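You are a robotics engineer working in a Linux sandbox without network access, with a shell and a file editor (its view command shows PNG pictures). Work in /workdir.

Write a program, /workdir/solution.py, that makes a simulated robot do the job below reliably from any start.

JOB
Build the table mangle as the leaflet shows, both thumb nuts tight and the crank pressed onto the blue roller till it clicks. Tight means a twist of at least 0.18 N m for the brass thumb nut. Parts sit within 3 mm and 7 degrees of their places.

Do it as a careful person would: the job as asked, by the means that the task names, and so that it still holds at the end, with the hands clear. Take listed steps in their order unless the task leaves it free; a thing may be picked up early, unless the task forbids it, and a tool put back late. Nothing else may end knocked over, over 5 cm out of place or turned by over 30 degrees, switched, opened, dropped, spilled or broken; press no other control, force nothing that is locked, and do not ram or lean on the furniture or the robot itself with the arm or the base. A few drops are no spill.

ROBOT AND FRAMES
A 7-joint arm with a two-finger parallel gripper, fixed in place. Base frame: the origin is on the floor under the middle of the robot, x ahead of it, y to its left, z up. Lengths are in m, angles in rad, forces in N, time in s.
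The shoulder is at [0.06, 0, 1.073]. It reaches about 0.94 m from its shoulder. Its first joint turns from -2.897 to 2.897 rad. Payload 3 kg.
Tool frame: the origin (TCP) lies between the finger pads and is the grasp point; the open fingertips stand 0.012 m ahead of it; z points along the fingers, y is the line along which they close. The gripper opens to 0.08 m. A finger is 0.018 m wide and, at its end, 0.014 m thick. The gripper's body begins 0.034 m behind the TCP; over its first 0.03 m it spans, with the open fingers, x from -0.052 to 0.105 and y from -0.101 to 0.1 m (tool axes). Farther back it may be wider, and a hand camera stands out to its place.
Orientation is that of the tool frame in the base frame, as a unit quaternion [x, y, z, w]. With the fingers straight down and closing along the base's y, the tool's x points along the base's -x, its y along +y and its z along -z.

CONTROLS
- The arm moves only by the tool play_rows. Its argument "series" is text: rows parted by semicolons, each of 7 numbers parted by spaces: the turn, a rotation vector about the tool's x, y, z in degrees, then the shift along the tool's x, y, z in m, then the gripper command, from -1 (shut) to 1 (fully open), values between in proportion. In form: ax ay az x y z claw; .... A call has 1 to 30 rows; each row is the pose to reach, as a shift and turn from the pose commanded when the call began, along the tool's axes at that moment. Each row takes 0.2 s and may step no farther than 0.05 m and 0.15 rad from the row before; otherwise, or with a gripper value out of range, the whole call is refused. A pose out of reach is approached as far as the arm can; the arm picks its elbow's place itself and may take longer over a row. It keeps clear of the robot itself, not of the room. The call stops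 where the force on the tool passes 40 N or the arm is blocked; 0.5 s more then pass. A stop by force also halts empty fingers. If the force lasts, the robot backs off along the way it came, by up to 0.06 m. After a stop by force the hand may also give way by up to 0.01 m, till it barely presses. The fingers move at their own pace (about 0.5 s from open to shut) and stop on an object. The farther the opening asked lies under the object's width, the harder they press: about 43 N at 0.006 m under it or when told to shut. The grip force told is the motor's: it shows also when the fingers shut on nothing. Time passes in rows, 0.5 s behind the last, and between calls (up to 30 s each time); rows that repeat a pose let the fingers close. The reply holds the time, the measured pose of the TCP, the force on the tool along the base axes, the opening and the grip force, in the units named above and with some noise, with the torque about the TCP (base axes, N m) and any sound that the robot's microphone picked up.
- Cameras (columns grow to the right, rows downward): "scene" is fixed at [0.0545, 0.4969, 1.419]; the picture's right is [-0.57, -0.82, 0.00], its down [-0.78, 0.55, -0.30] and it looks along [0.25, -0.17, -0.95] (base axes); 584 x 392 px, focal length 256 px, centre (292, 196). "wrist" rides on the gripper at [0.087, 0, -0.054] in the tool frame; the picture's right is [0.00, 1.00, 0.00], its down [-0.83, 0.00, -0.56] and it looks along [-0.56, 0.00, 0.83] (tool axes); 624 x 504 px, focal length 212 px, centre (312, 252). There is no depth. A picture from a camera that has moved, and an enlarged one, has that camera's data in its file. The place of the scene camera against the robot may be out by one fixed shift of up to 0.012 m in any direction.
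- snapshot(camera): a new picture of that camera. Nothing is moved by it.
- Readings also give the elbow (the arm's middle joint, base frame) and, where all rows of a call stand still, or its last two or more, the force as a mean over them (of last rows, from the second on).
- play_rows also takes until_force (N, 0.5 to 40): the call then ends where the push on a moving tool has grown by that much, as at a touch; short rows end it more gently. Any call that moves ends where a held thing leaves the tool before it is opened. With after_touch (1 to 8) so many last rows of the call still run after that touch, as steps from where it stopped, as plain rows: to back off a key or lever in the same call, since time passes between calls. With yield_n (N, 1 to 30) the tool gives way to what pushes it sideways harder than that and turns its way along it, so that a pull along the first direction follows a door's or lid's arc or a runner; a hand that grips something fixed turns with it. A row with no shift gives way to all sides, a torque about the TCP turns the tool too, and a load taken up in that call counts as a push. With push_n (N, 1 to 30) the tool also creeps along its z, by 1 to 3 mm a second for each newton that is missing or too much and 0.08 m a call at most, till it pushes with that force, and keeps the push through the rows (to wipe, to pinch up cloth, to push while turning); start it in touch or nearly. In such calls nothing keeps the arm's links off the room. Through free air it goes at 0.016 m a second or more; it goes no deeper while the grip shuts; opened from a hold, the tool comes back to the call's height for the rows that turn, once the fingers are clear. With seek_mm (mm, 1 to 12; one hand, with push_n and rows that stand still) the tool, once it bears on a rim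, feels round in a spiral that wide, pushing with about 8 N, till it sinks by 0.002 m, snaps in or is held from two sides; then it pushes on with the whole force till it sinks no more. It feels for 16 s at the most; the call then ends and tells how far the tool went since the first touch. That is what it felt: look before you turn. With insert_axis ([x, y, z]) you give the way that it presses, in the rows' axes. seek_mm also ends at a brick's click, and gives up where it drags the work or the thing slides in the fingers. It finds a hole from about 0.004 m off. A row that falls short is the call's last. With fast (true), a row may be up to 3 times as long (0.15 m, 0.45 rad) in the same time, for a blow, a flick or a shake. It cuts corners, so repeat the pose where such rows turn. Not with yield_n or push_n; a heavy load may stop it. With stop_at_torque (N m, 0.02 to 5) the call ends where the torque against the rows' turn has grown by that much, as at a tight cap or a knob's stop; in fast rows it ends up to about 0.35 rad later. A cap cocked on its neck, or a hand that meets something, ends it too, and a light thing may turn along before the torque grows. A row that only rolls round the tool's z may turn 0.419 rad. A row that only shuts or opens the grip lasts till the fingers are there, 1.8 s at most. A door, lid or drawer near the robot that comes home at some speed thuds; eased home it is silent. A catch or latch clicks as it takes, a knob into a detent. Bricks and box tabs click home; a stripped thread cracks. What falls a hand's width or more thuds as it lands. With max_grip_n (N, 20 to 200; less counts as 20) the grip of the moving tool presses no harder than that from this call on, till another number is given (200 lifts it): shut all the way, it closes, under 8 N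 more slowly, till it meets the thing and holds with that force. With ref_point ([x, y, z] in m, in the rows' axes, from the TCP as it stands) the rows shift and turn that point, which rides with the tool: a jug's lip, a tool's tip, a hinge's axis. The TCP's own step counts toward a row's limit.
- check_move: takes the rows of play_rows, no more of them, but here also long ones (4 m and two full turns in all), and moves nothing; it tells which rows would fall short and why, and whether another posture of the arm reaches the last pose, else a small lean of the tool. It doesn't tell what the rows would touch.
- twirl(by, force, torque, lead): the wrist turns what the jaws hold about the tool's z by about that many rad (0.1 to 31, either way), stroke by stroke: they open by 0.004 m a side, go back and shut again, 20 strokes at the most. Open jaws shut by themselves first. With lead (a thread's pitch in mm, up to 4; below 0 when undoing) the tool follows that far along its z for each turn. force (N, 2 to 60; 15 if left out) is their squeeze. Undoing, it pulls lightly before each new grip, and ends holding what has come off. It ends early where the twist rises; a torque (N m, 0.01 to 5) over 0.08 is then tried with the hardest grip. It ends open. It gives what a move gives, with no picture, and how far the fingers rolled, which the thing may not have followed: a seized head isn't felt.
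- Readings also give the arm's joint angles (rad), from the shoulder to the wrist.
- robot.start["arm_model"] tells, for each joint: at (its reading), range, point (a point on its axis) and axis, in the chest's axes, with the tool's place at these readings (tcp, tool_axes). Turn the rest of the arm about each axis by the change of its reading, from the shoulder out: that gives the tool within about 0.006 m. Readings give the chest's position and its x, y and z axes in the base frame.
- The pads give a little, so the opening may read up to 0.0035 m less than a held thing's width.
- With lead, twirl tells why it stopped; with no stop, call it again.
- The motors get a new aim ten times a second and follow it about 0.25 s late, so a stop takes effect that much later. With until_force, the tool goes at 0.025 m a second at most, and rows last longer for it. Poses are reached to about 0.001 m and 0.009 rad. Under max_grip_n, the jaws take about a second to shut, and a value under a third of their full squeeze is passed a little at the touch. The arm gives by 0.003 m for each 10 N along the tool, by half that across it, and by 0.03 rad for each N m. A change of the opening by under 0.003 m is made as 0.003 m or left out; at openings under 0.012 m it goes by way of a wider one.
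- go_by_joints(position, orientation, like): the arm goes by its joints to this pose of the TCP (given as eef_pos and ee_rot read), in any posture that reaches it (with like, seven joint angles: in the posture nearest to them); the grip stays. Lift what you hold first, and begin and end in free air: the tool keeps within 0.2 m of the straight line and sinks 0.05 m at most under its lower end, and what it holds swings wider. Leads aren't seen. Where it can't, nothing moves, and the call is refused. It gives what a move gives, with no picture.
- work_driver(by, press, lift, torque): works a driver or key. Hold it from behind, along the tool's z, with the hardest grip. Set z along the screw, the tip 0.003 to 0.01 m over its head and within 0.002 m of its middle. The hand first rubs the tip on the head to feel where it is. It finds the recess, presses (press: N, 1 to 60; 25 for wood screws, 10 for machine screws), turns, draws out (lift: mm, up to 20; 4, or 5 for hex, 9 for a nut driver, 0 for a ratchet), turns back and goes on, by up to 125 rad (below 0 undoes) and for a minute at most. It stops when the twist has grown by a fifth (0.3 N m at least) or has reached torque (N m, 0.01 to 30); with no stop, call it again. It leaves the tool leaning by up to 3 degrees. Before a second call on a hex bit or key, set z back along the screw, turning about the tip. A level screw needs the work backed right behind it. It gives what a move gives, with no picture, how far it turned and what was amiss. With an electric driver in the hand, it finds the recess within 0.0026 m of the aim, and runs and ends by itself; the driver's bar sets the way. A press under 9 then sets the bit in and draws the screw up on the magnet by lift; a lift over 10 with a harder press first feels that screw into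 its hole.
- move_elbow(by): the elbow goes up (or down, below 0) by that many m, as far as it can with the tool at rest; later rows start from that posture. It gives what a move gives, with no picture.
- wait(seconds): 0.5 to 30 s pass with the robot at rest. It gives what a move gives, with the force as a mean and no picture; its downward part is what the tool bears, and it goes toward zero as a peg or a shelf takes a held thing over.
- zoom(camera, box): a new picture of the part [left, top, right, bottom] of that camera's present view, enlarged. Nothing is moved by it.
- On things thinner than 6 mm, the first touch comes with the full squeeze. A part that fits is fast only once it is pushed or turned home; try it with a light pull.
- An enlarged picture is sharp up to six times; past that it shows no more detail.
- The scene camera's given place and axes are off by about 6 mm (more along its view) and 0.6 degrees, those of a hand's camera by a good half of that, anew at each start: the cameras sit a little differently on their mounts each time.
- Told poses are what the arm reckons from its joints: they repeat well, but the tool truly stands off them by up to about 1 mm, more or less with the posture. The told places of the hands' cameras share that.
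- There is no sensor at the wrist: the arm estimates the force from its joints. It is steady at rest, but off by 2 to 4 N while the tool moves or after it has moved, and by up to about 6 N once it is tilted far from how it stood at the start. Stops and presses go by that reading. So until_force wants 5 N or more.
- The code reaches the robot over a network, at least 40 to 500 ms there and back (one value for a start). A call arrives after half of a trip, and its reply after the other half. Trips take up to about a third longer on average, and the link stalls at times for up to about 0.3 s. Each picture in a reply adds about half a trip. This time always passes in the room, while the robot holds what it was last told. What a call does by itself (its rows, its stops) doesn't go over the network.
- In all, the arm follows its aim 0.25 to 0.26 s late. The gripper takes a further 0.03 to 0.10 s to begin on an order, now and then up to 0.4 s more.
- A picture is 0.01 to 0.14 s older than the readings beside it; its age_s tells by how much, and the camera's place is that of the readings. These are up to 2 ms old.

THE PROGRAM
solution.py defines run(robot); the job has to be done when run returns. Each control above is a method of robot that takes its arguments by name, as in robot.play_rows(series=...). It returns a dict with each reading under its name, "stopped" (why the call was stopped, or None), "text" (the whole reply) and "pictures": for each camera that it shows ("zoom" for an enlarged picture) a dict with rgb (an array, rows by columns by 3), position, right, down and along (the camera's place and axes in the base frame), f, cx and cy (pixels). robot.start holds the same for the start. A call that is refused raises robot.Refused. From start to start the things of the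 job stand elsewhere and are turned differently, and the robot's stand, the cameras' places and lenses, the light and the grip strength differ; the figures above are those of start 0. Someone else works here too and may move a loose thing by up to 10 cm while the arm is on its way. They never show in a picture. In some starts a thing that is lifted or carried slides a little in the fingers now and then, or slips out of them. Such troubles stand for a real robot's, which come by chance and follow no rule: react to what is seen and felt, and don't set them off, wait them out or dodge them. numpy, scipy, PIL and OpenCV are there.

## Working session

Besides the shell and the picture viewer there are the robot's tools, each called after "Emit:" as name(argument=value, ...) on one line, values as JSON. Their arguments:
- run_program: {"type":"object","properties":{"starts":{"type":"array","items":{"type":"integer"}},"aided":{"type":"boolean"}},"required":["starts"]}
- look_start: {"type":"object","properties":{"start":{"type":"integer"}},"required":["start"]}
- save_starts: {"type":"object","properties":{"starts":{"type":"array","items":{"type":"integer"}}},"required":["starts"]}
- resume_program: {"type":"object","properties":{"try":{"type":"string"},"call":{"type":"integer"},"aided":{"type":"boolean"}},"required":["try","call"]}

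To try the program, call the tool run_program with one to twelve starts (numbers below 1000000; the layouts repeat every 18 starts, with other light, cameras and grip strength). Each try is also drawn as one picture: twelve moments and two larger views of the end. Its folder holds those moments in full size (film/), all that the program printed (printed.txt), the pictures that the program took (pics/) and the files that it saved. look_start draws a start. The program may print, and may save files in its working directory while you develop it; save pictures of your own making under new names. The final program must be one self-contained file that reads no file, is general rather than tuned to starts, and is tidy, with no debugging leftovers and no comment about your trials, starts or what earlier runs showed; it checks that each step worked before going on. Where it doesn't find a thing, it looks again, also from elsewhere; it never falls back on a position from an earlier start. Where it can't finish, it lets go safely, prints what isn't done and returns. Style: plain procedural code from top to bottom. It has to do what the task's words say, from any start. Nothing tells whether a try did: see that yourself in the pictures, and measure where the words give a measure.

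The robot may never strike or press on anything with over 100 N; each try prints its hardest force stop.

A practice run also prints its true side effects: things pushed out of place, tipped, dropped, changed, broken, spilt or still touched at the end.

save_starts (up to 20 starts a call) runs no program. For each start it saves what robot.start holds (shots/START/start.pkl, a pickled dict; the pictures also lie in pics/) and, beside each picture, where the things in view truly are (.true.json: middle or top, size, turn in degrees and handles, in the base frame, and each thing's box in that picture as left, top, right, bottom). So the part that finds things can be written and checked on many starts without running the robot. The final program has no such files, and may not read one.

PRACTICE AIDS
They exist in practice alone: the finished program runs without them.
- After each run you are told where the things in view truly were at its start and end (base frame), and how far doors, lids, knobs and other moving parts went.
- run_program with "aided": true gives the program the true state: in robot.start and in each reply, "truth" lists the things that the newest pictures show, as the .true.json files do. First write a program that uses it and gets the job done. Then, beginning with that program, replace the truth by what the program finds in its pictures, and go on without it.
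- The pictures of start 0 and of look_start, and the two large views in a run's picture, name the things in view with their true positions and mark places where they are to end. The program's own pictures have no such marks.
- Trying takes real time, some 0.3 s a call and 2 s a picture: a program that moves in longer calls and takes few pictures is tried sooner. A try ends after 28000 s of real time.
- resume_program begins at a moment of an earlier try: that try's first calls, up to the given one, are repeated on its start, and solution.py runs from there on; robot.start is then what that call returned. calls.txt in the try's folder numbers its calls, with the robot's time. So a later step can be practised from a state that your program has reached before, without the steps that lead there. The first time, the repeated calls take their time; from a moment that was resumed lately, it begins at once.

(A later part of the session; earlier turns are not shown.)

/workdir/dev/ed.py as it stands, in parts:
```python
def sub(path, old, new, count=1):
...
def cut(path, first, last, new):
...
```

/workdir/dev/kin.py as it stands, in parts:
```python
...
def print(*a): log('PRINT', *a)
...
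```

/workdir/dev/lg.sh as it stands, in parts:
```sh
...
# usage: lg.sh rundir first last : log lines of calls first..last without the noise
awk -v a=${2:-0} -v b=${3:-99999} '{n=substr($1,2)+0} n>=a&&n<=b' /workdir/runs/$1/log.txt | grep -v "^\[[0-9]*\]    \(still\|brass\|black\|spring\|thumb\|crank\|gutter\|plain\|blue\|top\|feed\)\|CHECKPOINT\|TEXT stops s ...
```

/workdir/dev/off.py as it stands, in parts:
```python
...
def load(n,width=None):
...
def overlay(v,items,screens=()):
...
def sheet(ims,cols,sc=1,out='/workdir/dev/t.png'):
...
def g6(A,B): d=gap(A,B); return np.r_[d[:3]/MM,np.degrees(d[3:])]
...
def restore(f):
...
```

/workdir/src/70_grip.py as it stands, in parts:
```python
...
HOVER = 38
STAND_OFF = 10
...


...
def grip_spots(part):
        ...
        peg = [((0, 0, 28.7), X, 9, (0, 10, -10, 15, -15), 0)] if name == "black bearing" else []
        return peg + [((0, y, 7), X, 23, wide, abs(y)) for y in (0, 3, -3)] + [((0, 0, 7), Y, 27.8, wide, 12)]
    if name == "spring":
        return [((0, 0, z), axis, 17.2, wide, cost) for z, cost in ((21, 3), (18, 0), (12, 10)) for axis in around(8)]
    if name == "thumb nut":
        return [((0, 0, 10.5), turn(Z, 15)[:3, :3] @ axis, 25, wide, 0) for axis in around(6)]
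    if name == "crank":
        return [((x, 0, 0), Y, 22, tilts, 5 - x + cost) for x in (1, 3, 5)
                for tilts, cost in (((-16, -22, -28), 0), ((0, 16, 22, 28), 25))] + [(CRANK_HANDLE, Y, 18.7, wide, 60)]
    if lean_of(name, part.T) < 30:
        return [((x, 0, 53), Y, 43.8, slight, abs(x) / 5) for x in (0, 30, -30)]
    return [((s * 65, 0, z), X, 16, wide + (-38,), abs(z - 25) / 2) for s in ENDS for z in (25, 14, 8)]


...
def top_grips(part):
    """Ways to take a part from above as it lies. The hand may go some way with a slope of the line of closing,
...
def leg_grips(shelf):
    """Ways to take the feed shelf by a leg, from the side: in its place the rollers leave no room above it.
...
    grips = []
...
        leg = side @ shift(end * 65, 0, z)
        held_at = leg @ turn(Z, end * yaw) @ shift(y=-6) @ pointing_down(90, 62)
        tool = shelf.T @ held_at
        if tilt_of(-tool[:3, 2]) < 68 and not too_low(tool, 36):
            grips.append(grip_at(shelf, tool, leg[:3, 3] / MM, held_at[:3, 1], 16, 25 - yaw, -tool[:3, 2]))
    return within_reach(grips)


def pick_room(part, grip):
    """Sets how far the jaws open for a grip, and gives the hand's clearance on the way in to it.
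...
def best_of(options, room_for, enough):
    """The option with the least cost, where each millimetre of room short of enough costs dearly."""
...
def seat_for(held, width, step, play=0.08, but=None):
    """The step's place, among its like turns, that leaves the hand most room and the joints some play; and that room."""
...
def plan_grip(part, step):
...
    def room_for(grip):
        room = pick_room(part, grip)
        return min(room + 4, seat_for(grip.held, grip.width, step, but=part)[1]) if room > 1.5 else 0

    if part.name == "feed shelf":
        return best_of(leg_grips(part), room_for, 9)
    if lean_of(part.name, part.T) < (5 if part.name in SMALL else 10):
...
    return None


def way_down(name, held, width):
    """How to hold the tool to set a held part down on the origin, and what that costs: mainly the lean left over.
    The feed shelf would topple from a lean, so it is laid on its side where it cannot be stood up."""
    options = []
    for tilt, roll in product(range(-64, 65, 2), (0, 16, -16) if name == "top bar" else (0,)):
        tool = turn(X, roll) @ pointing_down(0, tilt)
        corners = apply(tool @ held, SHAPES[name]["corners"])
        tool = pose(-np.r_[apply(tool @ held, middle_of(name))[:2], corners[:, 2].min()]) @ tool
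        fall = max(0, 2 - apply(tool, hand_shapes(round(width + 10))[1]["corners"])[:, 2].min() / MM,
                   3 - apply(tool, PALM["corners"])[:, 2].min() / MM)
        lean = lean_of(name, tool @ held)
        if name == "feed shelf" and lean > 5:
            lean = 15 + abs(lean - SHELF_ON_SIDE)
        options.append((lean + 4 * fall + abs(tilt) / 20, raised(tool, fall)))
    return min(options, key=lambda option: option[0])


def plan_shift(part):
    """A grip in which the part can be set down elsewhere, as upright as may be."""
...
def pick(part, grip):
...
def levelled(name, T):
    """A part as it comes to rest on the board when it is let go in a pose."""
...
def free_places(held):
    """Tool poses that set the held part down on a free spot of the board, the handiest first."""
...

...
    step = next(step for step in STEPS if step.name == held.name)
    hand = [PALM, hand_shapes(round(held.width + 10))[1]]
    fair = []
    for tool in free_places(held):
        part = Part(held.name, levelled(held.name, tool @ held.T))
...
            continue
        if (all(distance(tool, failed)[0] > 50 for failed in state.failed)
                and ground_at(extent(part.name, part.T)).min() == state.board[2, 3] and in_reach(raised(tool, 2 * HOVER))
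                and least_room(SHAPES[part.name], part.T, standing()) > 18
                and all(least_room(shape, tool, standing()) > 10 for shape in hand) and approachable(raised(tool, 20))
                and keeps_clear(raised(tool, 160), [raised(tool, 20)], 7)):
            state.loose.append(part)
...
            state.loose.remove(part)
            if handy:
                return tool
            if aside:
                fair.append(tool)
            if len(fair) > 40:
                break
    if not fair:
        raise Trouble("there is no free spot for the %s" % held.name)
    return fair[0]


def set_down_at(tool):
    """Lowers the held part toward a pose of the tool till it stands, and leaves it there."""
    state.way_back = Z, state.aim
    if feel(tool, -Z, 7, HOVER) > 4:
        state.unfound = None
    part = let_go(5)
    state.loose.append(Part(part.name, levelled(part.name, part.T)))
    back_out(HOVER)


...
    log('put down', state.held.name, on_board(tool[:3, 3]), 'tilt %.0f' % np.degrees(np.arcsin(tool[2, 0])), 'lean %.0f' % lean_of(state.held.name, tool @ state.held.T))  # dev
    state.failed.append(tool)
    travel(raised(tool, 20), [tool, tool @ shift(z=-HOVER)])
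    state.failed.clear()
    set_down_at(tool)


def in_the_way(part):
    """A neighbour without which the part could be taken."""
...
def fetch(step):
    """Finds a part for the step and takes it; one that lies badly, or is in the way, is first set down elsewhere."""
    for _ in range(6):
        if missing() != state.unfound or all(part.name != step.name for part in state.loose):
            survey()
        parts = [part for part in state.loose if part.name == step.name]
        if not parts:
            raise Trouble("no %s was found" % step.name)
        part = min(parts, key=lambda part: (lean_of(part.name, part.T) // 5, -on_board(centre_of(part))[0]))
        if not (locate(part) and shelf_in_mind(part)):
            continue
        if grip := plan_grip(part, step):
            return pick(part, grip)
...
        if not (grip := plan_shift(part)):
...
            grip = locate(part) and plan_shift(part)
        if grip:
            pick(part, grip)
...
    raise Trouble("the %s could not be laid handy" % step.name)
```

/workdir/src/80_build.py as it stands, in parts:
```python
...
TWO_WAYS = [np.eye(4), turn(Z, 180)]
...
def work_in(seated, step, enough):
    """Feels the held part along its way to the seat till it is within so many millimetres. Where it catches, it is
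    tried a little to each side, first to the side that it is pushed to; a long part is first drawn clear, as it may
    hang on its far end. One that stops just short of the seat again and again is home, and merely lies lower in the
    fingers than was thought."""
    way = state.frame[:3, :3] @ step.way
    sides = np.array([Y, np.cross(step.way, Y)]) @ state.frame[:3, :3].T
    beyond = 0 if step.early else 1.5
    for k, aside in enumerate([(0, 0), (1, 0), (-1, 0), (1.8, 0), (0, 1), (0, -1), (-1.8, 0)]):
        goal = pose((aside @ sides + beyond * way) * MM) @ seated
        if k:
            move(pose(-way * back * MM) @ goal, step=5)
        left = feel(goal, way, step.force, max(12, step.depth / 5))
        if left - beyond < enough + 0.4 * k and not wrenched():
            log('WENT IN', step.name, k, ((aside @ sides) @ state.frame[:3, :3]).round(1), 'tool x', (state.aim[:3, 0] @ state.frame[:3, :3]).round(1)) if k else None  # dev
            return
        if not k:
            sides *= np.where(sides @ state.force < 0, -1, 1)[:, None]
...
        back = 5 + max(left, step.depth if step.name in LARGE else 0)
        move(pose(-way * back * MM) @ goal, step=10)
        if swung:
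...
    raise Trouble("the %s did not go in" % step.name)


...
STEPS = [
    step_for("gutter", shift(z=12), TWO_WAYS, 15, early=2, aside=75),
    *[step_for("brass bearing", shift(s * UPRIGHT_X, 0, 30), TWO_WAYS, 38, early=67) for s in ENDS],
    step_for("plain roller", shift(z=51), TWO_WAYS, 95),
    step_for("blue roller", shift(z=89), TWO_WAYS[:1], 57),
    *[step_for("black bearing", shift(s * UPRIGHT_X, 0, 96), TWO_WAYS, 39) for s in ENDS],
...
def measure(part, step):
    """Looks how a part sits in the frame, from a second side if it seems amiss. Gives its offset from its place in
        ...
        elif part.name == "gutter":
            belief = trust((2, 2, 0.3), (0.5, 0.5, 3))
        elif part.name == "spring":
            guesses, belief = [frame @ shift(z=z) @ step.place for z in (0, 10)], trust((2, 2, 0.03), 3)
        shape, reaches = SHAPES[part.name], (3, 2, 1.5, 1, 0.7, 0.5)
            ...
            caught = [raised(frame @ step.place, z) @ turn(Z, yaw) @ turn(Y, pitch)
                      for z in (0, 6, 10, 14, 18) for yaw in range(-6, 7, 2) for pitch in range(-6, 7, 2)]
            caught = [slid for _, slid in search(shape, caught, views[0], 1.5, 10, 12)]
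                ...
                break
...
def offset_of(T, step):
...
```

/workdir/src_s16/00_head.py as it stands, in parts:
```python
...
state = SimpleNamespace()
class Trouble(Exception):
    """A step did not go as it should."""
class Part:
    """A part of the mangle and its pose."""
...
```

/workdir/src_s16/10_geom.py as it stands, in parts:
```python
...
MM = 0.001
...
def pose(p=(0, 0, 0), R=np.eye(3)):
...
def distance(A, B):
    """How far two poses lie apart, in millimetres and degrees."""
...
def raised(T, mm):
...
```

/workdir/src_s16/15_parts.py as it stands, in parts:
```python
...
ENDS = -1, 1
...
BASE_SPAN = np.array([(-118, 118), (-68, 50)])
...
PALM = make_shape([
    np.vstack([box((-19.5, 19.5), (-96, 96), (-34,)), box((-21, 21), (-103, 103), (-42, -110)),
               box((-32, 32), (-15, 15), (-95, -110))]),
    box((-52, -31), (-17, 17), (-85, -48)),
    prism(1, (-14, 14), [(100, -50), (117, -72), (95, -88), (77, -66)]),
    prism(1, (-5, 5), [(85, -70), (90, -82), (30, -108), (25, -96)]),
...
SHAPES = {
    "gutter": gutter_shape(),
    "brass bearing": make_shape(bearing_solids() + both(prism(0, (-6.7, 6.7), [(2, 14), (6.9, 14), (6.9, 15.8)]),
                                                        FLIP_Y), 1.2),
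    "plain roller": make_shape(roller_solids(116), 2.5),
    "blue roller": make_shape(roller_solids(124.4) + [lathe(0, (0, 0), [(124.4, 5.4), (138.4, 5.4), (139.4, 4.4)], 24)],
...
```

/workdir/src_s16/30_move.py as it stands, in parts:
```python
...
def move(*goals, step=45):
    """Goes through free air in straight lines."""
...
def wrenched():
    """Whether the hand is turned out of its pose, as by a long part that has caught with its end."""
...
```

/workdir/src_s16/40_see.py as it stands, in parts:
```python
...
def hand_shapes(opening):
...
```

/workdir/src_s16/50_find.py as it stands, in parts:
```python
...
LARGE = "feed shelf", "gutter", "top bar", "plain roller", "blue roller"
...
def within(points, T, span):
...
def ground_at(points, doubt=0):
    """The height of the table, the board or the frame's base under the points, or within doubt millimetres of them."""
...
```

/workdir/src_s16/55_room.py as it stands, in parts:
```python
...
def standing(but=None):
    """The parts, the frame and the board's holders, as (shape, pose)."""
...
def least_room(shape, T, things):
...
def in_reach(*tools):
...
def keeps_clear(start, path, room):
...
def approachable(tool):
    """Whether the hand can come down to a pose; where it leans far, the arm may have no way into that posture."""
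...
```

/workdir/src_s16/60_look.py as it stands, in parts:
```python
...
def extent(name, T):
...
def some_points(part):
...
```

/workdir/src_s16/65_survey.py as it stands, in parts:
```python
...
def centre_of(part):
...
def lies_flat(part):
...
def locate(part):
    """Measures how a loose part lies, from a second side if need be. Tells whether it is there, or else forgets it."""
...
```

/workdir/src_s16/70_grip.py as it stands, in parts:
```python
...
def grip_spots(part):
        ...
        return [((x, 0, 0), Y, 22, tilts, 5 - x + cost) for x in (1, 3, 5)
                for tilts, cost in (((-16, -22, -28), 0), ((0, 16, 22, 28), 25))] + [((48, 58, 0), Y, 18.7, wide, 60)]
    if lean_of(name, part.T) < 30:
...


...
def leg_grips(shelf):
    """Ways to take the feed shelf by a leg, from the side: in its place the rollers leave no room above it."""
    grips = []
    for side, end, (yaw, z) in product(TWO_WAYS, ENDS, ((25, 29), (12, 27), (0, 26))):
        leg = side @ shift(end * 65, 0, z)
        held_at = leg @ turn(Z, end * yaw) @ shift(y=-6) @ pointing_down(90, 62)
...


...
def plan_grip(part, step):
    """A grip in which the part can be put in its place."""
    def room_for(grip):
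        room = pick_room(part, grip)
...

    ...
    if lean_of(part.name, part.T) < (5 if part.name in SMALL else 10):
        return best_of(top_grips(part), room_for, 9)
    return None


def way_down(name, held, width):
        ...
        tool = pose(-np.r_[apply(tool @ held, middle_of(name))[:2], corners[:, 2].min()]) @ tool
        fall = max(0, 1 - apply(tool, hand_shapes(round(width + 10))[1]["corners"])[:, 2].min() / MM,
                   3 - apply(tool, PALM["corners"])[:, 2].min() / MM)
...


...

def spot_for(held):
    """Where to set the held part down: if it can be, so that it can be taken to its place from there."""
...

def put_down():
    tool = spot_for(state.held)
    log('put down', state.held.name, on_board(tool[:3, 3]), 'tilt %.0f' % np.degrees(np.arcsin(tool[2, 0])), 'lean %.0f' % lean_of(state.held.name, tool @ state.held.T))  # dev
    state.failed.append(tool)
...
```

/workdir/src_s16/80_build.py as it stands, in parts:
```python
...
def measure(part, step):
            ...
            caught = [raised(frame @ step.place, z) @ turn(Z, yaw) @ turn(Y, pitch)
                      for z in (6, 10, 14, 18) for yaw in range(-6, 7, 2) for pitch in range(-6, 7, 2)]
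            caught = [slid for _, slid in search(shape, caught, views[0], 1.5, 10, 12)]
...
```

```bash
cd /workdir && grep -c "CRANK_HANDLE" src/70_grip.py; cat > /tmp/e.py <<'E'
exec(open('/workdir/dev/ed.py').read())
sub('70','''STAND_OFF = 10
''','''STAND_OFF = 10
CRANK_HANDLE = 48, 58, 0
''')
sub('70','[((48, 58, 0), Y, 18.7, wide, 60)]','[(CRANK_HANDLE, Y, 18.7, wide, 60)]')
sub('70','''in its place the rollers leave no room above it."""
    grips = []
    for side, end, (yaw, z) in product(TWO_WAYS, ENDS, ((25, 29), (12, 27), (0, 26))):
''','''in its place the rollers leave no room above it.
    It goes in best with the hand well aslant, and one that stands on the board can be set down to suit that."""
    stands = lies_flat(shelf) and not within(centre_of(shelf), state.frame, BASE_SPAN)
    grips = []
    for side, end, (yaw, z) in product(TWO_WAYS, ENDS, ((25, 29), (12, 27), (0, 26))[:1 if stands else 3]):
''')
sub('70','''    """A grip in which the part can be put in its place."""
''','''    """A grip in which the part can be put in its place. The crank's handle is too unsteady a hold for that."""
''')
sub('70','''        return best_of(top_grips(part), room_for, 9)
''','''        return best_of([grip for grip in top_grips(part) if grip.point != CRANK_HANDLE], room_for, 9)
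''')
sub('70','fall = max(0, 1 - apply','fall = max(0, 2 - apply')
cut('70','def spot_for(held):','def set_down_at','''def spot_for(held, wanted):
    """Where to set the held part down: well out of the way to a wanted part, if there is one,
    and if it can be, so that it can be taken to its place from there."""
    step = next(step for step in STEPS if step.name == held.name)
    hand = [PALM, hand_shapes(round(held.width + 10))[1]]
    fair = []
    for tool in free_places(held):
        part = Part(held.name, levelled(held.name, tool @ held.T))
        if wanted and np.linalg.norm(some_points(part) - centre_of(wanted), axis=1).min() < 125 * MM:
            continue
        if (all(distance(tool, failed)[0] > 50 for failed in state.failed)
                and ground_at(extent(part.name, part.T)).min() == state.board[2, 3] and in_reach(raised(tool, 2 * HOVER))
                and least_room(SHAPES[part.name], part.T, standing()) > 18
                and all(least_room(shape, tool, standing()) > 10 for shape in hand) and approachable(raised(tool, 20))
                and keeps_clear(raised(tool, 160), [raised(tool, 20)], 7)):
            state.loose.append(part)
            aside = not wanted or plan_shift(wanted)
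            handy = aside and plan_grip(part, step)
            state.loose.remove(part)
            if handy:
                return tool
            if aside:
                fair.append(tool)
            if len(fair) > 40:
                break
    if not fair:
        raise Trouble("there is no free spot for the %s" % held.name)
    return fair[0]


''')
sub('70','''def put_down():
    tool = spot_for(state.held)
''','''def put_down(wanted=None):
    tool = spot_for(state.held, wanted)
''')
sub('70','''        if not (grip := plan_shift(part)):
            part = in_the_way(part)
            grip = locate(part) and plan_shift(part)
        if grip:
            pick(part, grip)
            put_down()
''','''        wanted = None
        if not (grip := plan_shift(part)):
            wanted, part = part, in_the_way(part)
            grip = locate(part) and plan_shift(part)
        if grip:
            pick(part, grip)
            put_down(wanted)
''')
sub('80','''        back = 5 + max(left, step.depth if step.name in LARGE else 0)
        move(pose(-way * back * MM) @ goal, step=10)
''','''        swung = step.name == "feed shelf" and (wrenched() or left < 12)
        back = 5 + max(left, step.depth if step.name in LARGE else 0)
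        move(pose(-way * back * MM) @ goal, step=10)
        if swung:
            raise Trouble("the feed shelf has caught with its far leg")
''')
sub('80','for z in (6, 10, 14, 18) for yaw','for z in (0, 6, 10, 14, 18) for yaw')
E
python /tmp/e.py && cat dev/kins.sh && cat dev/sh1.py && ls runs/053_start150/sits*
```

```text
0
#!/bin/sh
# usage: kins.sh out seed drops layouts...
export OMP_NUM_THREADS=1 OPENBLAS_NUM_THREADS=1; out=$1; seed=$2; drops=$3; shift 3; cd /workdir
echo "$@" | tr ' ' '\n' | xargs -P 2 -I{} python dev/kin.py {} $seed $drops > $out 2>&1
exec(open('/workdir/dev/off.py').read())
R='runs/049_start133'
restore(R+'/cp651.pkl'); state.joints=np.array([0.014, 0.278, 0.065, 2.307, -0.042, 0.557, 0.108])
step=STEPS[13]; part=Part('feed shelf',state.frame@step.place); state.built.append(part)
seq=iter([[load(f'{R}/sits{c}_{i}') for i in (0,1)] for c in (641,645,734,738)])
look_at=lambda *a: next(seq)
ims=[]
def built_log(part,step,rel,share,views,T,frame):
    print('%.2f'%share, offset_of(rel,step), g6(rel,step.place)); ims.append(overlay(views[0],[(SHAPES[part.name],T)]))
print(measure(part,step)); P=part.T; part.T=state.frame@step.place
print(measure(part,step)); sheet(ims,2,.8)
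part.T=P; state.built.remove(part); state.loose.append(part); state.failed=[]
g=plan_grip(part,step); print(g and (g.point,g.opening,pick_room(part,g)))
if g:
    for mm in 0,10,20,30,38: print(mm,least_room(PALM,raised(g.tool,mm),standing(part)), least_room(SHAPES[part.name],raised(part.T,mm),standing(part)))
for g in leg_grips(part):
    tools = [pose(g.back * mm * MM) @ g.tool for mm in (0, 6, 12, 21, 30, HOVER)]
    print(g.point, '%.0f'%g.cost, pick_room(part,g), [round(hand_room(t,30,part),1) for t in tools], room_above(tools[-1]), approachable(tools[-1]), seat_for(g.held,g.width,step)[1], [round(least_room(PALM,raised(g.tool,mm),standing(part)),1) for mm in (0,10,20,30,38)])
for g in leg_grips(part):
    print(g.point, seat_for(g.held,g.width,step,but=part)[1], pick_room(part,g))
    for seat in step.seats:
        tool=state.frame@seat@inv(g.held)
        print('   ', tilt_of(-tool[:3,2]), reach_margins([tool])[1], least_room(PALM,tool,standing()), least_room(PALM,tool,standing(part)), least_room(hand_shapes(22)[1],tool,standing(part)))
runs/053_start150/sits617_0.json
runs/053_start150/sits617_0.png
runs/053_start150/sits617_1.json
runs/053_start150/sits617_1.png
runs/053_start150/sits681_0.json
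runs/053_start150/sits681_0.png
runs/053_start150/sits681_1.json
runs/053_start150/sits681_1.png
runs/053_start150/sits686_0.json
runs/053_start150/sits686_0.png
runs/053_start150/sits686_1.json
runs/053_start150/sits686_1.png
runs/053_start150/sits750_0.json
runs/053_start150/sits750_0.png
runs/053_start150/sits750_1.json
runs/053_start150/sits750_1.png
runs/053_start150/sits754_0.json
runs/053_start150/sits754_0.png
runs/053_start150/sits754_1.json
runs/053_start150/sits754_1.png
```

```bash
cd /workdir && ls runs/053_start150/cp6* && cat > dev/sh2.py <<'E'
exec(open('/workdir/dev/off.py').read())
R='runs/053_start150'
restore(R+'/cp681.pkl')
step=STEPS[13]; part=state.built[13]; part.T=state.frame@step.place
seq=iter([[load(f'{R}/sits{c}_{i}') for i in (0,1)] for c in (681,686,750,754)])
look_at=lambda *a: next(seq)
ims=[]
def built_log(part,step,rel,share,views,T,frame):
    print('%.2f'%share, offset_of(rel,step), g6(rel,step.place)); ims.append(overlay(views[0],[(SHAPES[part.name],T)]))
print(measure(part,step)); P=part.T; part.T=state.frame@step.place
print(measure(part,step)); sheet(ims,2,.7)
part.T=P; state.built.remove(part); state.loose.append(part); state.failed=[]; state.joints=np.array([1.39,0.68,-0.41,1.39,0.28,1.13,1.46])
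g=plan_grip(part,step); print(g and (g.point,g.opening,pick_room(part,g)))
g=plan_shift(part); print('shift',g and (g.point,g.opening,pick_room(part,g)))
for g in leg_grips(part): print(g.point, '%.0f'%g.cost, pick_room(part,g), seat_for(g.held,g.width,step,but=part)[1])
E
python dev/sh2.py
```

```text
runs/053_start150/cp617.pkl
runs/053_start150/cp621.pkl
runs/053_start150/cp681.pkl
runs/053_start150/cp686.pkl
runs/053_start150/cp692.pkl
runs/053_start150/cp696.pkl
0.83 (array([-0.41,  5.29, -0.55]), np.float64(5.367415198231194)) [-0.37  5.4  -0.54  0.21 -0.09  5.37]
0.87 (array([-0.68,  5.51, -0.92]), np.float64(5.385133849196923)) [-0.52  5.2  -0.91 -0.65 -0.3   5.38]
(array([-0.68,  5.51, -0.92]), np.float64(5.385133849196923))
0.47 (array([-0.62, -3.42,  0.2 ]), np.float64(3.0304972749411276)) [-1.2  -2.61  0.22  1.68  1.15  2.81]
0.88 (array([1.03, 5.59, 0.26]), np.float64(5.72373549523528)) [ 0.73  5.41  0.26 -0.34  0.62  5.69]
(array([1.03, 5.59, 0.26]), np.float64(5.72373549523528))
(array([65.,  0., 29.]), 30, np.float64(1.718352048796598))
shift None
[65.  0. 29.] 1 1.718352048796598 9.311793548945994
[-65.   0.  29.] 1 1.7183520487459996 11.867010171713432
[-65.   0.  27.] 14 2 11.877861321542511
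[-65.   0.  26.] 26 2.213168506908686 11.890720284209328
```

View /workdir/dev/t.png

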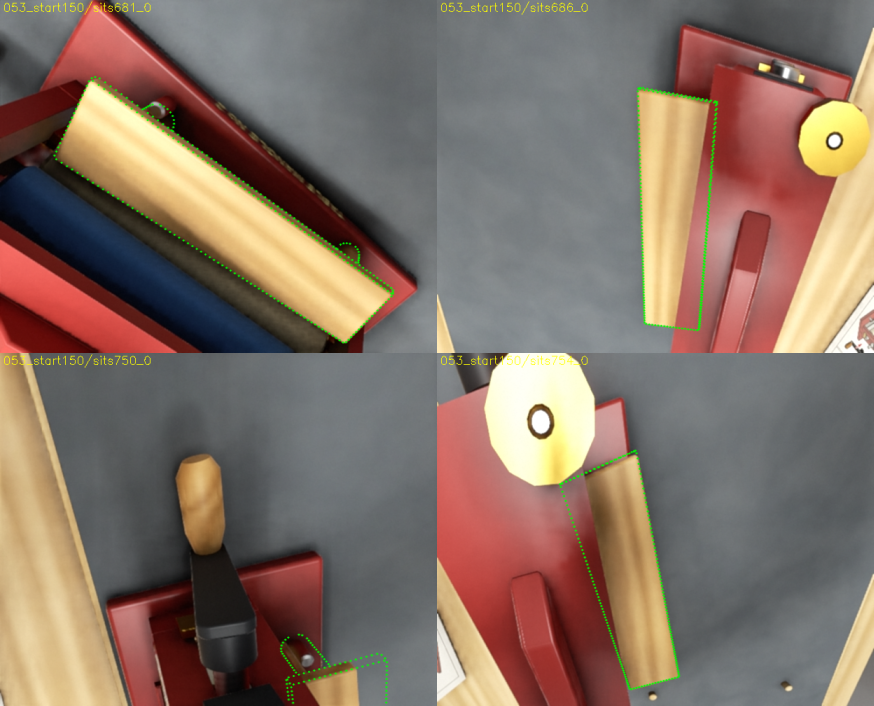

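```bash
cd /workdir && cat dev/resume.sh; timeout 500 sh dev/kins.sh /tmp/k1 0 0 6 7 10 0; cut -c1-200 /tmp/k1 | tail -40
```

```text
#!/bin/sh
# usage: resume.sh checkpoint.pkl extra.py
cd /workdir; cp="$1"; shift; cat src/[0-8]*.py dev/devlib.py "$@" > solution.py; echo "CP = '$(base64 -w0 $cp)'" >> solution.py; python -c "import solution"
# 6 0 CRASH Traceback (most recent call last):
  File "/workdir/dev/kin.py", line 145, in <module>
    carry_out(k)
    ~~~~~~~~~^^^
  File "/workdir/src/80_build.py", line 377, in carry_out
    fetch(step)
    ~~~~~^^^^^^
  File "/workdir/src/70_grip.py", line 398, in fetch
    put_down(wanted)
    ~~~~~~~~^^^^^^^^
TypeError: put_down() takes 0 positional arguments but 1 was given rows 1786 cpu 71 detours 0 putdowns [] seat []
# 7 0 OK rows 2415 cpu 84 detours 0 putdowns [] seat []
# 10 0 CRASH Traceback (most recent call last):
  File "/workdir/dev/kin.py", line 145, in <module>
    carry_out(k)
    ~~~~~~~~~^^^
  File "/workdir/src/80_build.py", line 377, in carry_out
    fetch(step)
    ~~~~~^^^^^^
  File "/workdir/src/70_grip.py", line 398, in fetch
    put_down(wanted)
    ~~~~~~~~^^^^^^^^
TypeError: put_down() takes 0 positional arguments but 1 was given rows 1110 cpu 42 detours 0 putdowns [] seat []
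# 0 0 CRASH Traceback (most recent call last):
  File "/workdir/dev/kin.py", line 145, in <module>
    carry_out(k)
    ~~~~~~~~~^^^
  File "/workdir/src/80_build.py", line 377, in carry_out
    fetch(step)
    ~~~~~^^^^^^
  File "/workdir/src/70_grip.py", line 398, in fetch
    put_down(wanted)
    ~~~~~~~~^^^^^^^^
TypeError: put_down() takes 0 positional arguments but 1 was given rows 1795 cpu 61 detours 0 putdowns [] seat []
```

```bash
cd /workdir && grep -n "put_down" dev/kin.py && sed -i 's/def put_down():/def put_down(*a):/; s/_pd()/_pd(*a)/; s/_put_down()/_put_down(*a)/' dev/kin.py && grep -n -A3 "def put_down" dev/kin.py
```

```text
86:PUT = []; _put = put_down
87:def put_down(): _put(); PUT.append(state.loose[-1])
87:def put_down(*a): _put(); PUT.append(state.loose[-1])
88-def check_again(part): return np.eye(4)
89-def look_in_hand(): pass
90-def frame_from_here(m, f): return f
```

```bash
cd /workdir && sed -i 's/def put_down(\*a): _put();/def put_down(*a): _put(*a);/' dev/kin.py && timeout 560 sh dev/kins.sh /tmp/k1 0 0 6 10 0 1 2 3 4 5 8 9; cut -c1-220 /tmp/k1 | tail -40
```

```text
# 6 0 OK rows 2526 cpu 76 detours 0 putdowns ['thumb nut', 'feed shelf'] seat []
# 10 0 OK rows 2655 cpu 81 detours 0 putdowns ['black bearing', 'black bearing'] seat []
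# 1 0 OK rows 2418 cpu 78 detours 0 putdowns [] seat [3.9]
# 0 0 OK rows 2491 cpu 86 detours 1 putdowns ['thumb nut'] seat []
# 3 0 OK rows 2496 cpu 83 detours 1 putdowns ['thumb nut'] seat []
# 2 0 OK rows 2793 cpu 115 detours 0 putdowns ['feed shelf', 'brass bearing', 'black bearing', 'thumb nut'] seat []
# 4 0 OK rows 2485 cpu 80 detours 0 putdowns ['brass bearing'] seat []
# 5 0 OK rows 2766 cpu 87 detours 0 putdowns ['black bearing', 'black bearing', 'crank ['] seat []
# 8 0 OK rows 2631 cpu 84 detours 1 putdowns ['black bearing'] seat []
# 9 0 OK rows 2609 cpu 98 detours 0 putdowns ['black bearing', 'crank ['] seat []
```

```bash
cd /workdir && printf '_inspect = inspect\ndef inspect(): carry_out(13); _inspect()\n' > /tmp/x.py && sh dev/resume.sh runs/053_start150/cp681.pkl /tmp/x.py
```

```text
(no output)
```

Emit:
resume_program(try="053_start150", call=681, aided=true)

```text
start 150: the program ran to its end; ended at 1776 s after 97 calls; force stops 0; side effects: none; picture: runs/054_start150/film.png
truly, at the start (base frame, m): table mangle frame middle [0.412, 0.596, 0.808], turned -45.0 degrees; mangle gutter middle [0.257, 0.457, 0.737], turned 38.0 degrees; plain roller middle [0.651, 0.389, 0.748], turned -133.0 degrees; drive roller middle [0.606, 0.328, 0.748], turned -136.0 degrees; brass bearing middle [0.274, 0.605, 0.736], turned 61.0 degrees; black bearing middle [0.146, 0.522, 0.741], turned -64.0 degrees; coil spring middle [0.238, 0.687, 0.741], turned -147.0 degrees; brass bearing middle [0.127, 0.779, 0.736], turned -117.0 degrees; black bearing middle [0.226, 0.557, 0.741], turned 176.0 degrees; coil spring middle [0.124, 0.558, 0.741], turned 122.0 degrees; mangle top bar middle [0.24, 0.799, 0.742], turned -45.0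 degrees; feed shelf middle [0.025, 0.699, 0.757], turned 143.0 degrees; brass thumb nut middle [0.04, 0.564, 0.73], turned -69.0 degrees; brass thumb nut middle [-0.016, 0.65, 0.737], turned -161.0 degrees; black roller crank middle [0.446, 0.327, 0.739], turned -70.0 degrees; grey work board middle [0.361, 0.502, 0.732], turned -45.0 degrees
truly, at the end (base frame, m): table mangle frame middle [0.413, 0.596, 0.808], turned -45.0 degrees; mangle gutter middle [0.418, 0.604, 0.749], turned -45.0 degrees; plain roller middle [0.42, 0.603, 0.78], turned 45.0 degrees; drive roller middle [0.427, 0.594, 0.818], turned -135.0 degrees; brass bearing middle [0.349, 0.674, 0.766], turned 136.0 degrees; black bearing middle [0.49, 0.533, 0.837], turned -45.0 degrees; brass bearing middle [0.49, 0.532, 0.766], turned -46.0 degrees; black bearing middle [0.349, 0.673, 0.837], turned 135.0 degrees; mangle top bar middle [0.42, 0.603, 0.876], turned -45.0 degrees; feed shelf middle [0.382, 0.566, 0.769], turned 135.0 degrees; brass thumb nut middle [0.476, 0.518, 0.879], turned 139.0 degrees; brass thumb nut middle [0.363, 0.687, 0.879], turned 128.0 degrees; black roller crank middle [0.517, 0.478, 0.796], turned -135.0 degrees; grey work board middle [0.361, 0.502, 0.732], turned -45.0 degrees
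Trying again: the feed shelf does not sit as it should.
The mangle is built.
```

```bash
cd /workdir && sh dev/resume.sh runs/053_start151/cp387.pkl
```

```text
(no output)
```

Emit:
resume_program(try="053_start151", call=387, aided=true)

```text
start 151: the program ran to its end; ended at 1998 s after 440 calls; force stops 0; side effects: none; picture: runs/055_start151/film.png
truly, at the start (base frame, m): table mangle frame middle [0.663, -0.001, 0.808], turned -91.0 degrees; mangle gutter middle [0.49, 0.002, 0.737], turned -91.0 degrees; plain roller middle [0.68, -0.316, 0.748], turned -179.0 degrees; drive roller middle [0.605, -0.326, 0.748], turned 177.0 degrees; brass bearing middle [0.489, 0.314, 0.736], turned -149.0 degrees; black bearing middle [0.573, 0.304, 0.741], turned -174.0 degrees; coil spring middle [0.613, 0.17, 0.741], turned -91.0 degrees; brass bearing middle [0.416, -0.032, 0.736], turned 89.0 degrees; black bearing middle [0.527, 0.134, 0.741], turned 66.0 degrees; coil spring middle [0.446, 0.379, 0.741], turned -155.0 degrees; mangle top bar middle [0.731, 0.244, 0.742], turned -91.0 degrees; feed shelf middle [0.496, 0.232, 0.757], turned 179.0 degrees; brass thumb nut middle [0.614, 0.367, 0.737], turned 87.0 degrees; brass thumb nut middle [0.415, 0.105, 0.737], turned -57.0 degrees; black roller crank middle [0.477, -0.264, 0.739], turned -3.0 degrees; grey work board middle [0.559, -0.029, 0.732], turned -91.0 degrees
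truly, at the end (base frame, m): table mangle frame middle [0.666, 0.002, 0.808], turned -92.0 degrees; mangle gutter middle [0.675, 0.003, 0.749], turned -92.0 degrees; plain roller middle [0.674, 0.002, 0.78], turned -2.0 degrees; drive roller middle [0.675, -0.009, 0.818], turned 178.0 degrees; brass bearing middle [0.671, -0.099, 0.766], turned 88.0 degrees; black bearing middle [0.67, -0.097, 0.837], turned -92.0 degrees; brass bearing middle [0.679, 0.102, 0.766], turned -92.0 degrees; black bearing middle [0.679, 0.101, 0.837], turned 88.0 degrees; mangle top bar middle [0.675, 0.001, 0.876], turned 88.0 degrees; feed shelf middle [0.578, 0.083, 0.753], turned -122.0 degrees; brass thumb nut middle [0.651, -0.097, 0.879], turned 25.0 degrees; brass thumb nut middle [0.699, 0.101, 0.879], turned -94.0 degrees; black roller crank middle [0.669, -0.154, 0.79], turned 176.0 degrees; grey work board middle [0.56, -0.029, 0.732], turned -91.0 degrees
Trying again: the feed shelf has caught with its far leg.
Trying again: the hand has no room to put the feed shelf in as it holds it.
Trying again: the hand has no room to put the feed shelf in as it holds it.
Trying again: the hand has no room to put the feed shelf in as it holds it.
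Trying again: the hand has no room to put the feed shelf in as it holds it.
Trying again: the hand has no room to put the feed shelf in as it holds it.
Trying again: the feed shelf does not lie in the hand as it should.
Trying again: the feed shelf has slipped out of the fingers.
Not done: the feed shelf could not be fitted; still to be fitted: feed shelf.
```

```bash
cd /workdir; grep -E "put down|=====" runs/055_start151/log.txt | cut -c1-120 | head -12; awk '/===== 13/{f=1} f' runs/055_start151/log.txt | grep -v -E "TEXT stopped in row [0-9]*: the force on the tool changed|CHECKP|still" | sed -E 's/stopped in row [0-9]*: the force on the tool/S/' | cut -c1-190
```

```text
[387] ===== 8 spring
[406] put down feed shelf [  39.99 -179.01   52.68] tilt 0 lean 0
[426] put down spring [-126.18 -187.6    18.75] tilt -34 lean 9
[477] ===== 9 top bar
[511] ===== 10 thumb nut
[565] ===== 11 thumb nut
[609] ===== 12 crank
[650] ===== 13 feed shelf
[710] put down feed shelf [ -71.43 -180.82   88.39] tilt 34 lean 75
[738] put down feed shelf [ 133.92 -215.05   57.9 ] tilt -14 lean 75
[762] put down feed shelf [  52.78 -206.5    25.83] tilt 42 lean 1
[800] put down feed shelf [  36.91 -178.36   24.03] tilt 60 lean 96
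[650] ===== 13 feed shelf
[654]    feed shelf False e0.94 c1.00 lean 0 True
[654] match feed shelf 0.94 [  40. -179.   27.] lean 0 truth feed shelf T0 [-0.2 -0.8 -0.9]
[654] grip feed shelf [-65.   0.  29.] [ 0.91 -0.42  0.  ] tilt 62 30
[656] hover fit 0.97 [ 0.5 -0.3  0.5 -0.2 -0.3  0.1]
[658] feel 30.0 left -1.2 F [ 0.5  0.8 -0.8] None [-0.9  0.5 -0.6  0.1 -0.2  0.3]
[659] gripped w 14.4 of 16.0 F [ 1.2  0.7 -0.9] [ 0.1  0.2 -0.2 -0.3 -0.1  0.3]
[660] swung 0.97/0.97 [-0.8  0.3 -0.8 -0.4 -0.1  0.3]
[660] in hand 0.97/0.97 w 14.4 [-0.8  0.3 -0.8 -0.4 -0.1  0.3] [-0.8  0.1 -0.3 -0.3  0.4  0.4]
[661] seat room 11.9
[665] swung 0.96/0.67 [-1.1  0.  -0.4  0.1 -1.2  0. ]
[665] in hand 0.96/0.96 w 14.4 [-0.   0.  -0.  -0.1  0.   0. ] [-0.1  0.1 -0.  -0.2  0.  -0.1]
[666] frame here 0.69 [-0.9 -0.4 -0.1 -0.  -0.1  0.1]
[672] feel 48.0 left 0.2 F [-0.2  3.  -3.4] None [-0.3 -0.2  0.3  0.1  0.  -0.2]
[673] frame here 0.67 [-1.6 -1.2 -0.6  0.  -0.1  0.3]
[676] feel 30.7 left 18.8 F [ 0.   3.  -2.7] S  [-0.   0.2 18.8  0.3 -0.3  0.2]
[677] feel 18.8 left 18.3 F [ 0.3  0.9 -0.6] S  [-0.3 -0.8 18.3  0.3 -0.6  0.2]
[681] feel 23.3 left 18.8 F [ 1.6  1.6 -1.2] S  [-1.  -0.5 18.8  0.2 -0.4  0.2]
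[682] feel 18.8 left 18.8 F [ 1.9  1.3 -1.4] S  [-0.9 -0.6 18.8  0.2 -0.4  0.2]
[686] feel 23.8 left 18.8 F [ 0.2  1.3 -0.3] S  [-0.7 -0.6 18.8  0.3 -0.3  0.2]
[687] feel 18.8 left 18.8 F [ 0.4  1.2 -0.7] S  [-0.8 -0.5 18.8  0.3 -0.3  0.2]
[691] feel 23.8 left 18.5 F [-0.2  2.9 -2. ] S  [-1.1 -0.  18.5  0.3 -0.3  0.2]
[692] feel 18.5 left 18.6 F [ 0.9  1.8 -1.1] S  [-0.3  0.  18.6  0.3 -0.3  0.2]
[696] feel 23.6 left 18.9 F [ 0.8  2.  -0.1] S  [-0.8 -0.1 18.9  0.2 -0.4  0.2]
[697] feel 18.9 left 18.9 F [ 1.4  2.5 -0.7] S  [-0.7 -0.  18.9  0.2 -0.4  0.2]
[701] feel 23.9 left 17.7 F [-0.3  1.9 -1. ] S  [-0.  -0.1 17.7  0.4 -0.7  0.2]
[702] feel 17.7 left 13.5 F [-0.7  3.1  2.3] None [-1.  -0.4 13.5  0.4 -1.4  0.4]
[703] TROUBLE the feed shelf has caught with its far leg
[707] whole frame 0.75 [-2.7  3.  -0.1  0.1  0.  -1.1]
[707] FRAME MOVED 0.75 [-2.7  3.   0.   0.   0.  -1.1]
[707] seat room 11.9
[710] swung 0.13/0.15 [-1.1 -0.  -0.3 -0.  -1.5  0. ]
[710] in hand 0.13/0.27 w 14.2 [ 0. -0.  0.  0. -0.  0.] [-4.2  0.1  1.3  0.2 -7.   0. ]
[710] in hand 0.27/0.71 w 14.2 [-4.2  0.1  1.3  0.2 -7.   0. ] [-39.5  -0.1 -17.5  -0.6 -47.6  -0.1]
[710] seat room -1.0
[710] TROUBLE the hand has no room to put the feed shelf in as it holds it
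[710] put down feed shelf [ -71.43 -180.82   88.39] tilt 34 lean 75
[712] feel 20.0 left -0.8 F [-0.3  1.5 -2.6] None [-1.4 -0.  -0.8  0.2  0.  -0. ]
[717] whole frame 0.71 [-0.2 -0.2  0.1  0.   0.  -0.1]
[721]    feed shelf False e0.77 c1.00 lean 74 True
[721]    feed shelf True e0.79 c1.00 lean 75 True
[721] match feed shelf 0.79 [ -25. -198.   15.] lean 75 truth feed shelf T74 [-1.3  0.  -0.7]
[721] grip feed shelf [65. -0. 27.] [-0.98  0.21  0.  ] tilt -12 30
[724] hover fit 0.82 [-0.6 -0.9 -0.1 -0.6 -0.   0.5]
[726] feel 30.0 left -0.3 F [ 0.2 -0.1  1.2] None [-0.6 -0.2 -0.3  0.1  0.   0.1]
[727] gripped w 14.9 of 16.0 F [-0.1  0.1  1.3] [-0.3  0.6 -0.2 -0.1 -0.1  0.1]
[728] swung 0.86/0.86 [ 2.   0.6 -0.7 -0.   0.4 -0.2]
[728] in hand 0.86/0.96 w 14.9 [ 2.   0.6 -0.7 -0.   0.4 -0.2] [ 3.5 -0.1  2.2  0.6  4.2  0.6]
[729] seat room 11.9
[731] swung 0.12/0.12 [-1.5 -0.  -0.7  0.  -3.  -0. ]
[731] in hand 0.12/0.23 w 14.3 [ 0. -0. -0. -0.  0. -0.] [ 8.2 -0.   3.5 -0.2  7.7 -0.2]
[731] in hand 0.12/0.36 w 14.3 [ 0. -0. -0. -0.  0. -0.] [10.7 -0.   0.   0.1 -0.1 -0.3]
[731] seat room 4.1
[733] swung 0.28/0.31 [ 1.5  0.   0.   0.   3.  -0. ]
[733] in hand 0.28/0.46 w 14.3 [-0. -0. -0. -0.  0. -0.] [ 3.8  0.   3.   0.4  0.6 -0. ]
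[733] in hand 0.46/0.45 w 14.3 [ 3.8  0.   3.   0.4  0.6 -0. ] [ 3.3  0.   3.8  0.3  0.5 -0.1]
[733] seat room 3.1
[735] swung 0.35/0.37 [-0.9  0.   0.   0.  -1.4 -0.1]
[735] in hand 0.35/0.48 w 14.3 [-0.  0. -0.  0.  0.  0.] [6.7 0.  2.1 0.  7.7 1.1]
[735] in hand 0.35/0.50 w 14.3 [-0.  0. -0.  0.  0.  0.] [ 2.4  0.  -0.3  0.3  0.2  0.4]
[735] seat room -1.0
[735] TROUBLE the hand has no room to put the feed shelf in as it holds it
[738] whole frame 0.72 [-0.4  0.2 -0.   0.   0.  -0.2]
[738] seat room -1.0
[738] TROUBLE the hand has no room to put the feed shelf in as it holds it
[738] put down feed shelf [ 133.92 -215.05   57.9 ] tilt -14 lean 75
[738] DETOUR [ 0.64  0.26 -0.68  1.94  0.19  1.   -0.09] [ -3.   -12.03 290.  ] [ 133.92 -215.05   77.9 ] 19.1500101562469
[741] feel 20.0 left 0.4 F [-0.1 -1.1  1.9] None [-0.3  0.1  0.4 -0.2  0.3  0.2]
[745] whole frame 0.73 [-0.3 -0.3 -0.1  0.   0.  -0.1]
[749]    feed shelf False e0.83 c1.00 lean 74 True
[749]    feed shelf True e0.83 c1.00 lean 74 True
[749] match feed shelf 0.83 [  77. -224.   15.] lean 74 truth feed shelf T74 [ 0.7  0.  -0.6]
[749] grip feed shelf [-65.   0.  27.] [-0.98 -0.21  0.  ] tilt -12 24
[751] hover fit 0.89 [ 0.4 -0.6  0.  -0.1  0.3 -0.2]
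[753] feel 30.0 left 0.5 F [0.3 0.4 1.3] None [-0.4  0.5  0.6  0.1  0.1  0.1]
[754] gripped w 14.8 of 16.0 F [0.4 0.6 1.6] [ 0.5  0.3  0.7 -0.  -0.   0.1]
[755] swung 0.96/0.96 [ 0.1 -0.1  0.2 -0.1 -0.1  0.3]
[755] in hand 0.96/0.96 w 14.8 [ 0.1 -0.1  0.2 -0.1 -0.1  0.3] [-0.1  0.   0.1 -0.2 -0.4  0.2]
[756] seat room 9.6
[759] swung 0.09/0.11 [-1.6  0.  -0.8  0.  -3.  -0. ]
[759] in hand 0.09/0.22 w 14.3 [ 0.  0.  0.  0. -0.  0.] [ 2.2  0.1  1.8 -0.8 -0.6  0.5]
[759] in hand 0.09/0.46 w 14.3 [ 0.  0.  0.  0. -0.  0.] [23.  -0.1 10.8 -0.9 20.2 -0.5]
[759] seat room 0.4
[759] TROUBLE the hand has no room to put the feed shelf in as it holds it
[762] whole frame 0.76 [-0.2 -0.1  0.   0.   0.  -0.2]
[762] seat room 0.4
[762] TROUBLE the hand has no room to put the feed shelf in as it holds it
[762] put down feed shelf [  52.78 -206.5    25.83] tilt 42 lean 1
[765] feel 20.0 left 3.6 F [0.9 0.8 0.3] S  [ 0.2 -0.   3.6  0.   1.  -0.1]
[766] feel 3.6 left 3.1 F [0.9 1.4 0.1] S  [0.3 0.2 3.1 0.  1.1 0.2]
[771] whole frame 0.72 [-0.5  0.1  0.5  0.   0.  -0.2]
[775]    feed shelf False e0.30 c0.65 lean 62 False
[775]    feed shelf True e0.36 c0.96 lean 112 False
[775] match None 0.50 [ -20. -210.   28.] None truth feed shelf T180 [-58.8  12.4   0. ]
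[779]    feed shelf False e0.21 c0.85 lean 93 False
[779]    feed shelf True e0.29 c0.31 lean 58 True
[779] match None 0.50 [ -20. -210.   28.] None truth feed shelf T180 [-58.8  12.4   0. ]
[785] frame in survey 0.80 [-0.1  0.5 -0.6  0.   0.  -0.4]
[785]    large feed shelf 0.93 [  -9. -151.   28.]
[789]    feed shelf False e0.88 c1.00 lean 180 True
[789]    feed shelf True e0.88 c1.00 lean 180 True
[789] match feed shelf 0.88 [  -8. -151.   28.] lean 180 truth feed shelf T180 [ 0.4 -0.3  0.4]
[789] survey, large done; missing []
[789] survey done; missing []
[793]    feed shelf False e0.88 c1.00 lean 180 True
[793]    feed shelf True e0.87 c1.00 lean 180 True
[793] match feed shelf 0.88 [  -8. -151.   28.] lean 180 truth feed shelf T180 [ 0.4 -0.3  0.5]
[793] grip feed shelf [65  0 25] [1. 0. 0.] tilt -25 30
[795] hover fit 0.85 [ 0.7  0.  -0.2 -0.4 -0.2 -0.7]
[797] feel 30.0 left -0.6 F [-0.9  0.  -0.2] None [-0.   1.  -0.2 -0.  -0.3  0.1]
[798] gripped w 16.0 of 16.0 F [-0.9 -0.2 -0.2] [ 0.9 -0.  -0.  -0.2  0.   0.1]
[799] swung 0.81/0.81 [ 0.2  0.  -0.9  0.2 -0.3 -0. ]
[799] in hand 0.81/0.84 w 16.0 [ 0.2  0.  -0.9  0.2 -0.3 -0. ] [ 0.5  0.1 -1.4  0.2 -0.6 -0.1]
[800] put down feed shelf [  36.91 -178.36   24.03] tilt 60 lean 96
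[803] feel 20.0 left -0.2 F [ 0.1  1.7 -2.8] None [-0.1  0.5 -0.2  0.1 -0.   0.2]
[810]    feed shelf False e0.76 c1.00 lean 75 True
[810]    feed shelf True e0.78 c1.00 lean 75 True
[810] match feed shelf 0.78 [ -16. -216.   15.] lean 75 truth feed shelf T74 [-1.3 -0.6 -0.7]
[810] grip feed shelf [65. -0. 27.] [-0.98  0.21  0.  ] tilt -12 30
[813] hover fit 0.77 [ 0.2 -0.9  0.3 -0.4 -0.2  0.3]
[815] feel 30.0 left -0.5 F [-0.9  0.3  1.2] None [ 0.2  0.5 -0.5 -0.   0.3  0.2]
[816] gripped w 14.9 of 16.0 F [-1.   0.6  1.1] [ 0.5 -0.4 -0.2 -0.1 -0.1 -0. ]
[817] swung 0.94/0.94 [-0.9 -0.1  0.2  0.1 -0.1  0.3]
[817] in hand 0.94/0.96 w 14.9 [-0.9 -0.1  0.2  0.1 -0.1  0.3] [-1.8 -0.1 -0.1  0.5 -0.6 -0.1]
[818] seat room 11.9
[820] swung 0.07/0.12 [ 1.6 -0.   0.8 -0.   3.   0. ]
[820] in hand 0.07/0.19 w 14.3 [ 0. -0. -0. -0.  0. -0.] [ 3.6 -0.   2.9  0.2 -0.1 -0.1]
[820] in hand 0.07/0.33 w 14.3 [ 0. -0. -0. -0.  0. -0.] [16.4  0.   6.9  1.  10.  -0.7]
[820] TROUBLE the feed shelf does not lie in the hand as it should
[823] whole frame 0.78 [-0.3 -0.1  0.   0.   0.  -0.1]
[823] seat room 11.9
[825]    TEXT stopped in row 8: the held thing left the tool; the commanded pose is now the measured one
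[825] TROUBLE the feed shelf has slipped out of the fingers
```

```bash
cd /workdir && R=runs/055_start151; python dev/tile.py dev/t.png 4 0.55 0 $R/s660.jpg $R/s665.jpg $R/s666.jpg $R/s673.jpg $R/s707.jpg $R/s710.jpg $R/s728.jpg $R/s731.jpg $R/s755.jpg $R/s759.jpg $R/s817.jpg $R/s820.jpg; sed -n '/^70[3-9] /p;/^72[89] /p;/^73[01] /p' $R/replies.txt | cut -c1-330
```

```text
703 play_rows {} t: 1610.0 | eef_pos: [0.6143, 0.0673, 0.7905] | ee_rot: [0.836, -0.184, 0.505, 0.114] | ft_force: [-1.1, 1.9, -3.6] | ft_torque: [-0.06, -0.41, 0.12] | grip_width: 0.0144 | finger_force: 34.4 | joint angles: [0.33, 0.539, -0.073, 2.29, -2.293, 0.836, -0.243] | elbow: [0.2821, 0.0701, 1.302] | joints allow a turn
704 play_rows {} t: 1611.1 | eef_pos: [0.6145, 0.0675, 0.7989] | ee_rot: [0.836, -0.183, 0.505, 0.114] | ft_force: [-0.4, 0.6, -3.8] | ft_torque: [0.02, -0.23, 0.19] | grip_width: 0.0144 | finger_force: 34.9 | joint angles: [0.33, 0.517, -0.075, 2.299, -2.286, 0.827, -0.257] | elbow: [0.2771, 0.0681, 1.3069] | joints allow a tur
705 play_rows {} t: 1616.2 | eef_pos: [0.6413, 0.0256, 1.019] | ee_rot: [-0.459, 0.866, -0.091, -0.175] | ft_force: [0.7, 0.1, 0.8] | ft_torque: [0.1, -0.03, 0.25] | grip_width: 0.0142 | finger_force: 34.7 | joint angles: [0.229, 0.305, -0.105, 1.773, -0.267, 1.342, -0.75] | elbow: [0.2311, 0.031, 1.35] | joints allow a turn abo
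706 play_rows {} t: 1618.7 | eef_pos: [0.6565, -0.0001, 1.0197] | ee_rot: [0.007, 1.0, 0.0, -0.002] | ft_force: [-0.4, -0.2, -0.8] | ft_torque: [0.02, -0.12, 0.04] | grip_width: 0.0142 | finger_force: 34.9 | joint angles: [0.176, 0.197, -0.187, 1.951, 0.044, 0.998, -0.016] | elbow: [0.2022, 0.0098, 1.3671] | joints allow a turn 
707 zoom {'camera': 'wrist', 'box': [192, 100, 427, 290]} 
708 play_rows {} t: 1624.4 | eef_pos: [0.5718, 0.0733, 1.0189] | ee_rot: [0.836, -0.196, 0.498, 0.12] | ft_force: [1.1, 2.5, -3.5] | ft_torque: [-0.14, -0.14, -0.04] | grip_width: 0.0142 | finger_force: 35.4 | joint angles: [0.281, -0.147, -0.04, 2.548, -1.869, 0.646, -0.829] | elbow: [0.0951, 0.0072, 1.398] | joints allow a tur
709 play_rows {} t: 1627.0 | eef_pos: [0.572, 0.0728, 0.7976] | ee_rot: [0.836, -0.196, 0.498, 0.12] | ft_force: [0.5, 2.4, -1.9] | ft_torque: [-0.03, -0.24, -0.01] | grip_width: 0.0142 | finger_force: 35.5 | joint angles: [0.351, 0.459, -0.044, 2.416, -2.236, 0.883, -0.23] | elbow: [0.262, 0.0701, 1.32] | joints allow a turn ab
728 zoom {'camera': 'wrist', 'box': [209, 148, 624, 483]} 
729 play_rows {} t: 1678.1 | eef_pos: [0.5036, 0.0855, 0.787] | ee_rot: [0.949, -0.279, -0.13, 0.072] | ft_force: [0.9, 0.7, 0.1] | ft_torque: [0.23, 0.0, 0.08] | grip_width: 0.0144 | finger_force: 34.6 | joint angles: [0.244, 0.407, -0.049, 2.33, 0.019, 0.703, -2.389] | elbow: [0.2561, 0.0449, 1.3311] | joints allow a turn abou
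730 play_rows {} t: 1682.0 | eef_pos: [0.5711, 0.0724, 0.7936] | ee_rot: [0.851, -0.105, 0.511, 0.061] | ft_force: [0.2, 2.0, -2.3] | ft_torque: [0.16, -0.14, -0.12] | grip_width: 0.0143 | finger_force: 35.0 | joint angles: [0.766, 0.517, -0.469, 2.424, -2.56, 0.749, 0.065] | elbow: [0.2442, 0.125, 1.312] | joints allow a turn a
731 zoom {'camera': 'wrist', 'box': [208, 147, 624, 482]} 
```

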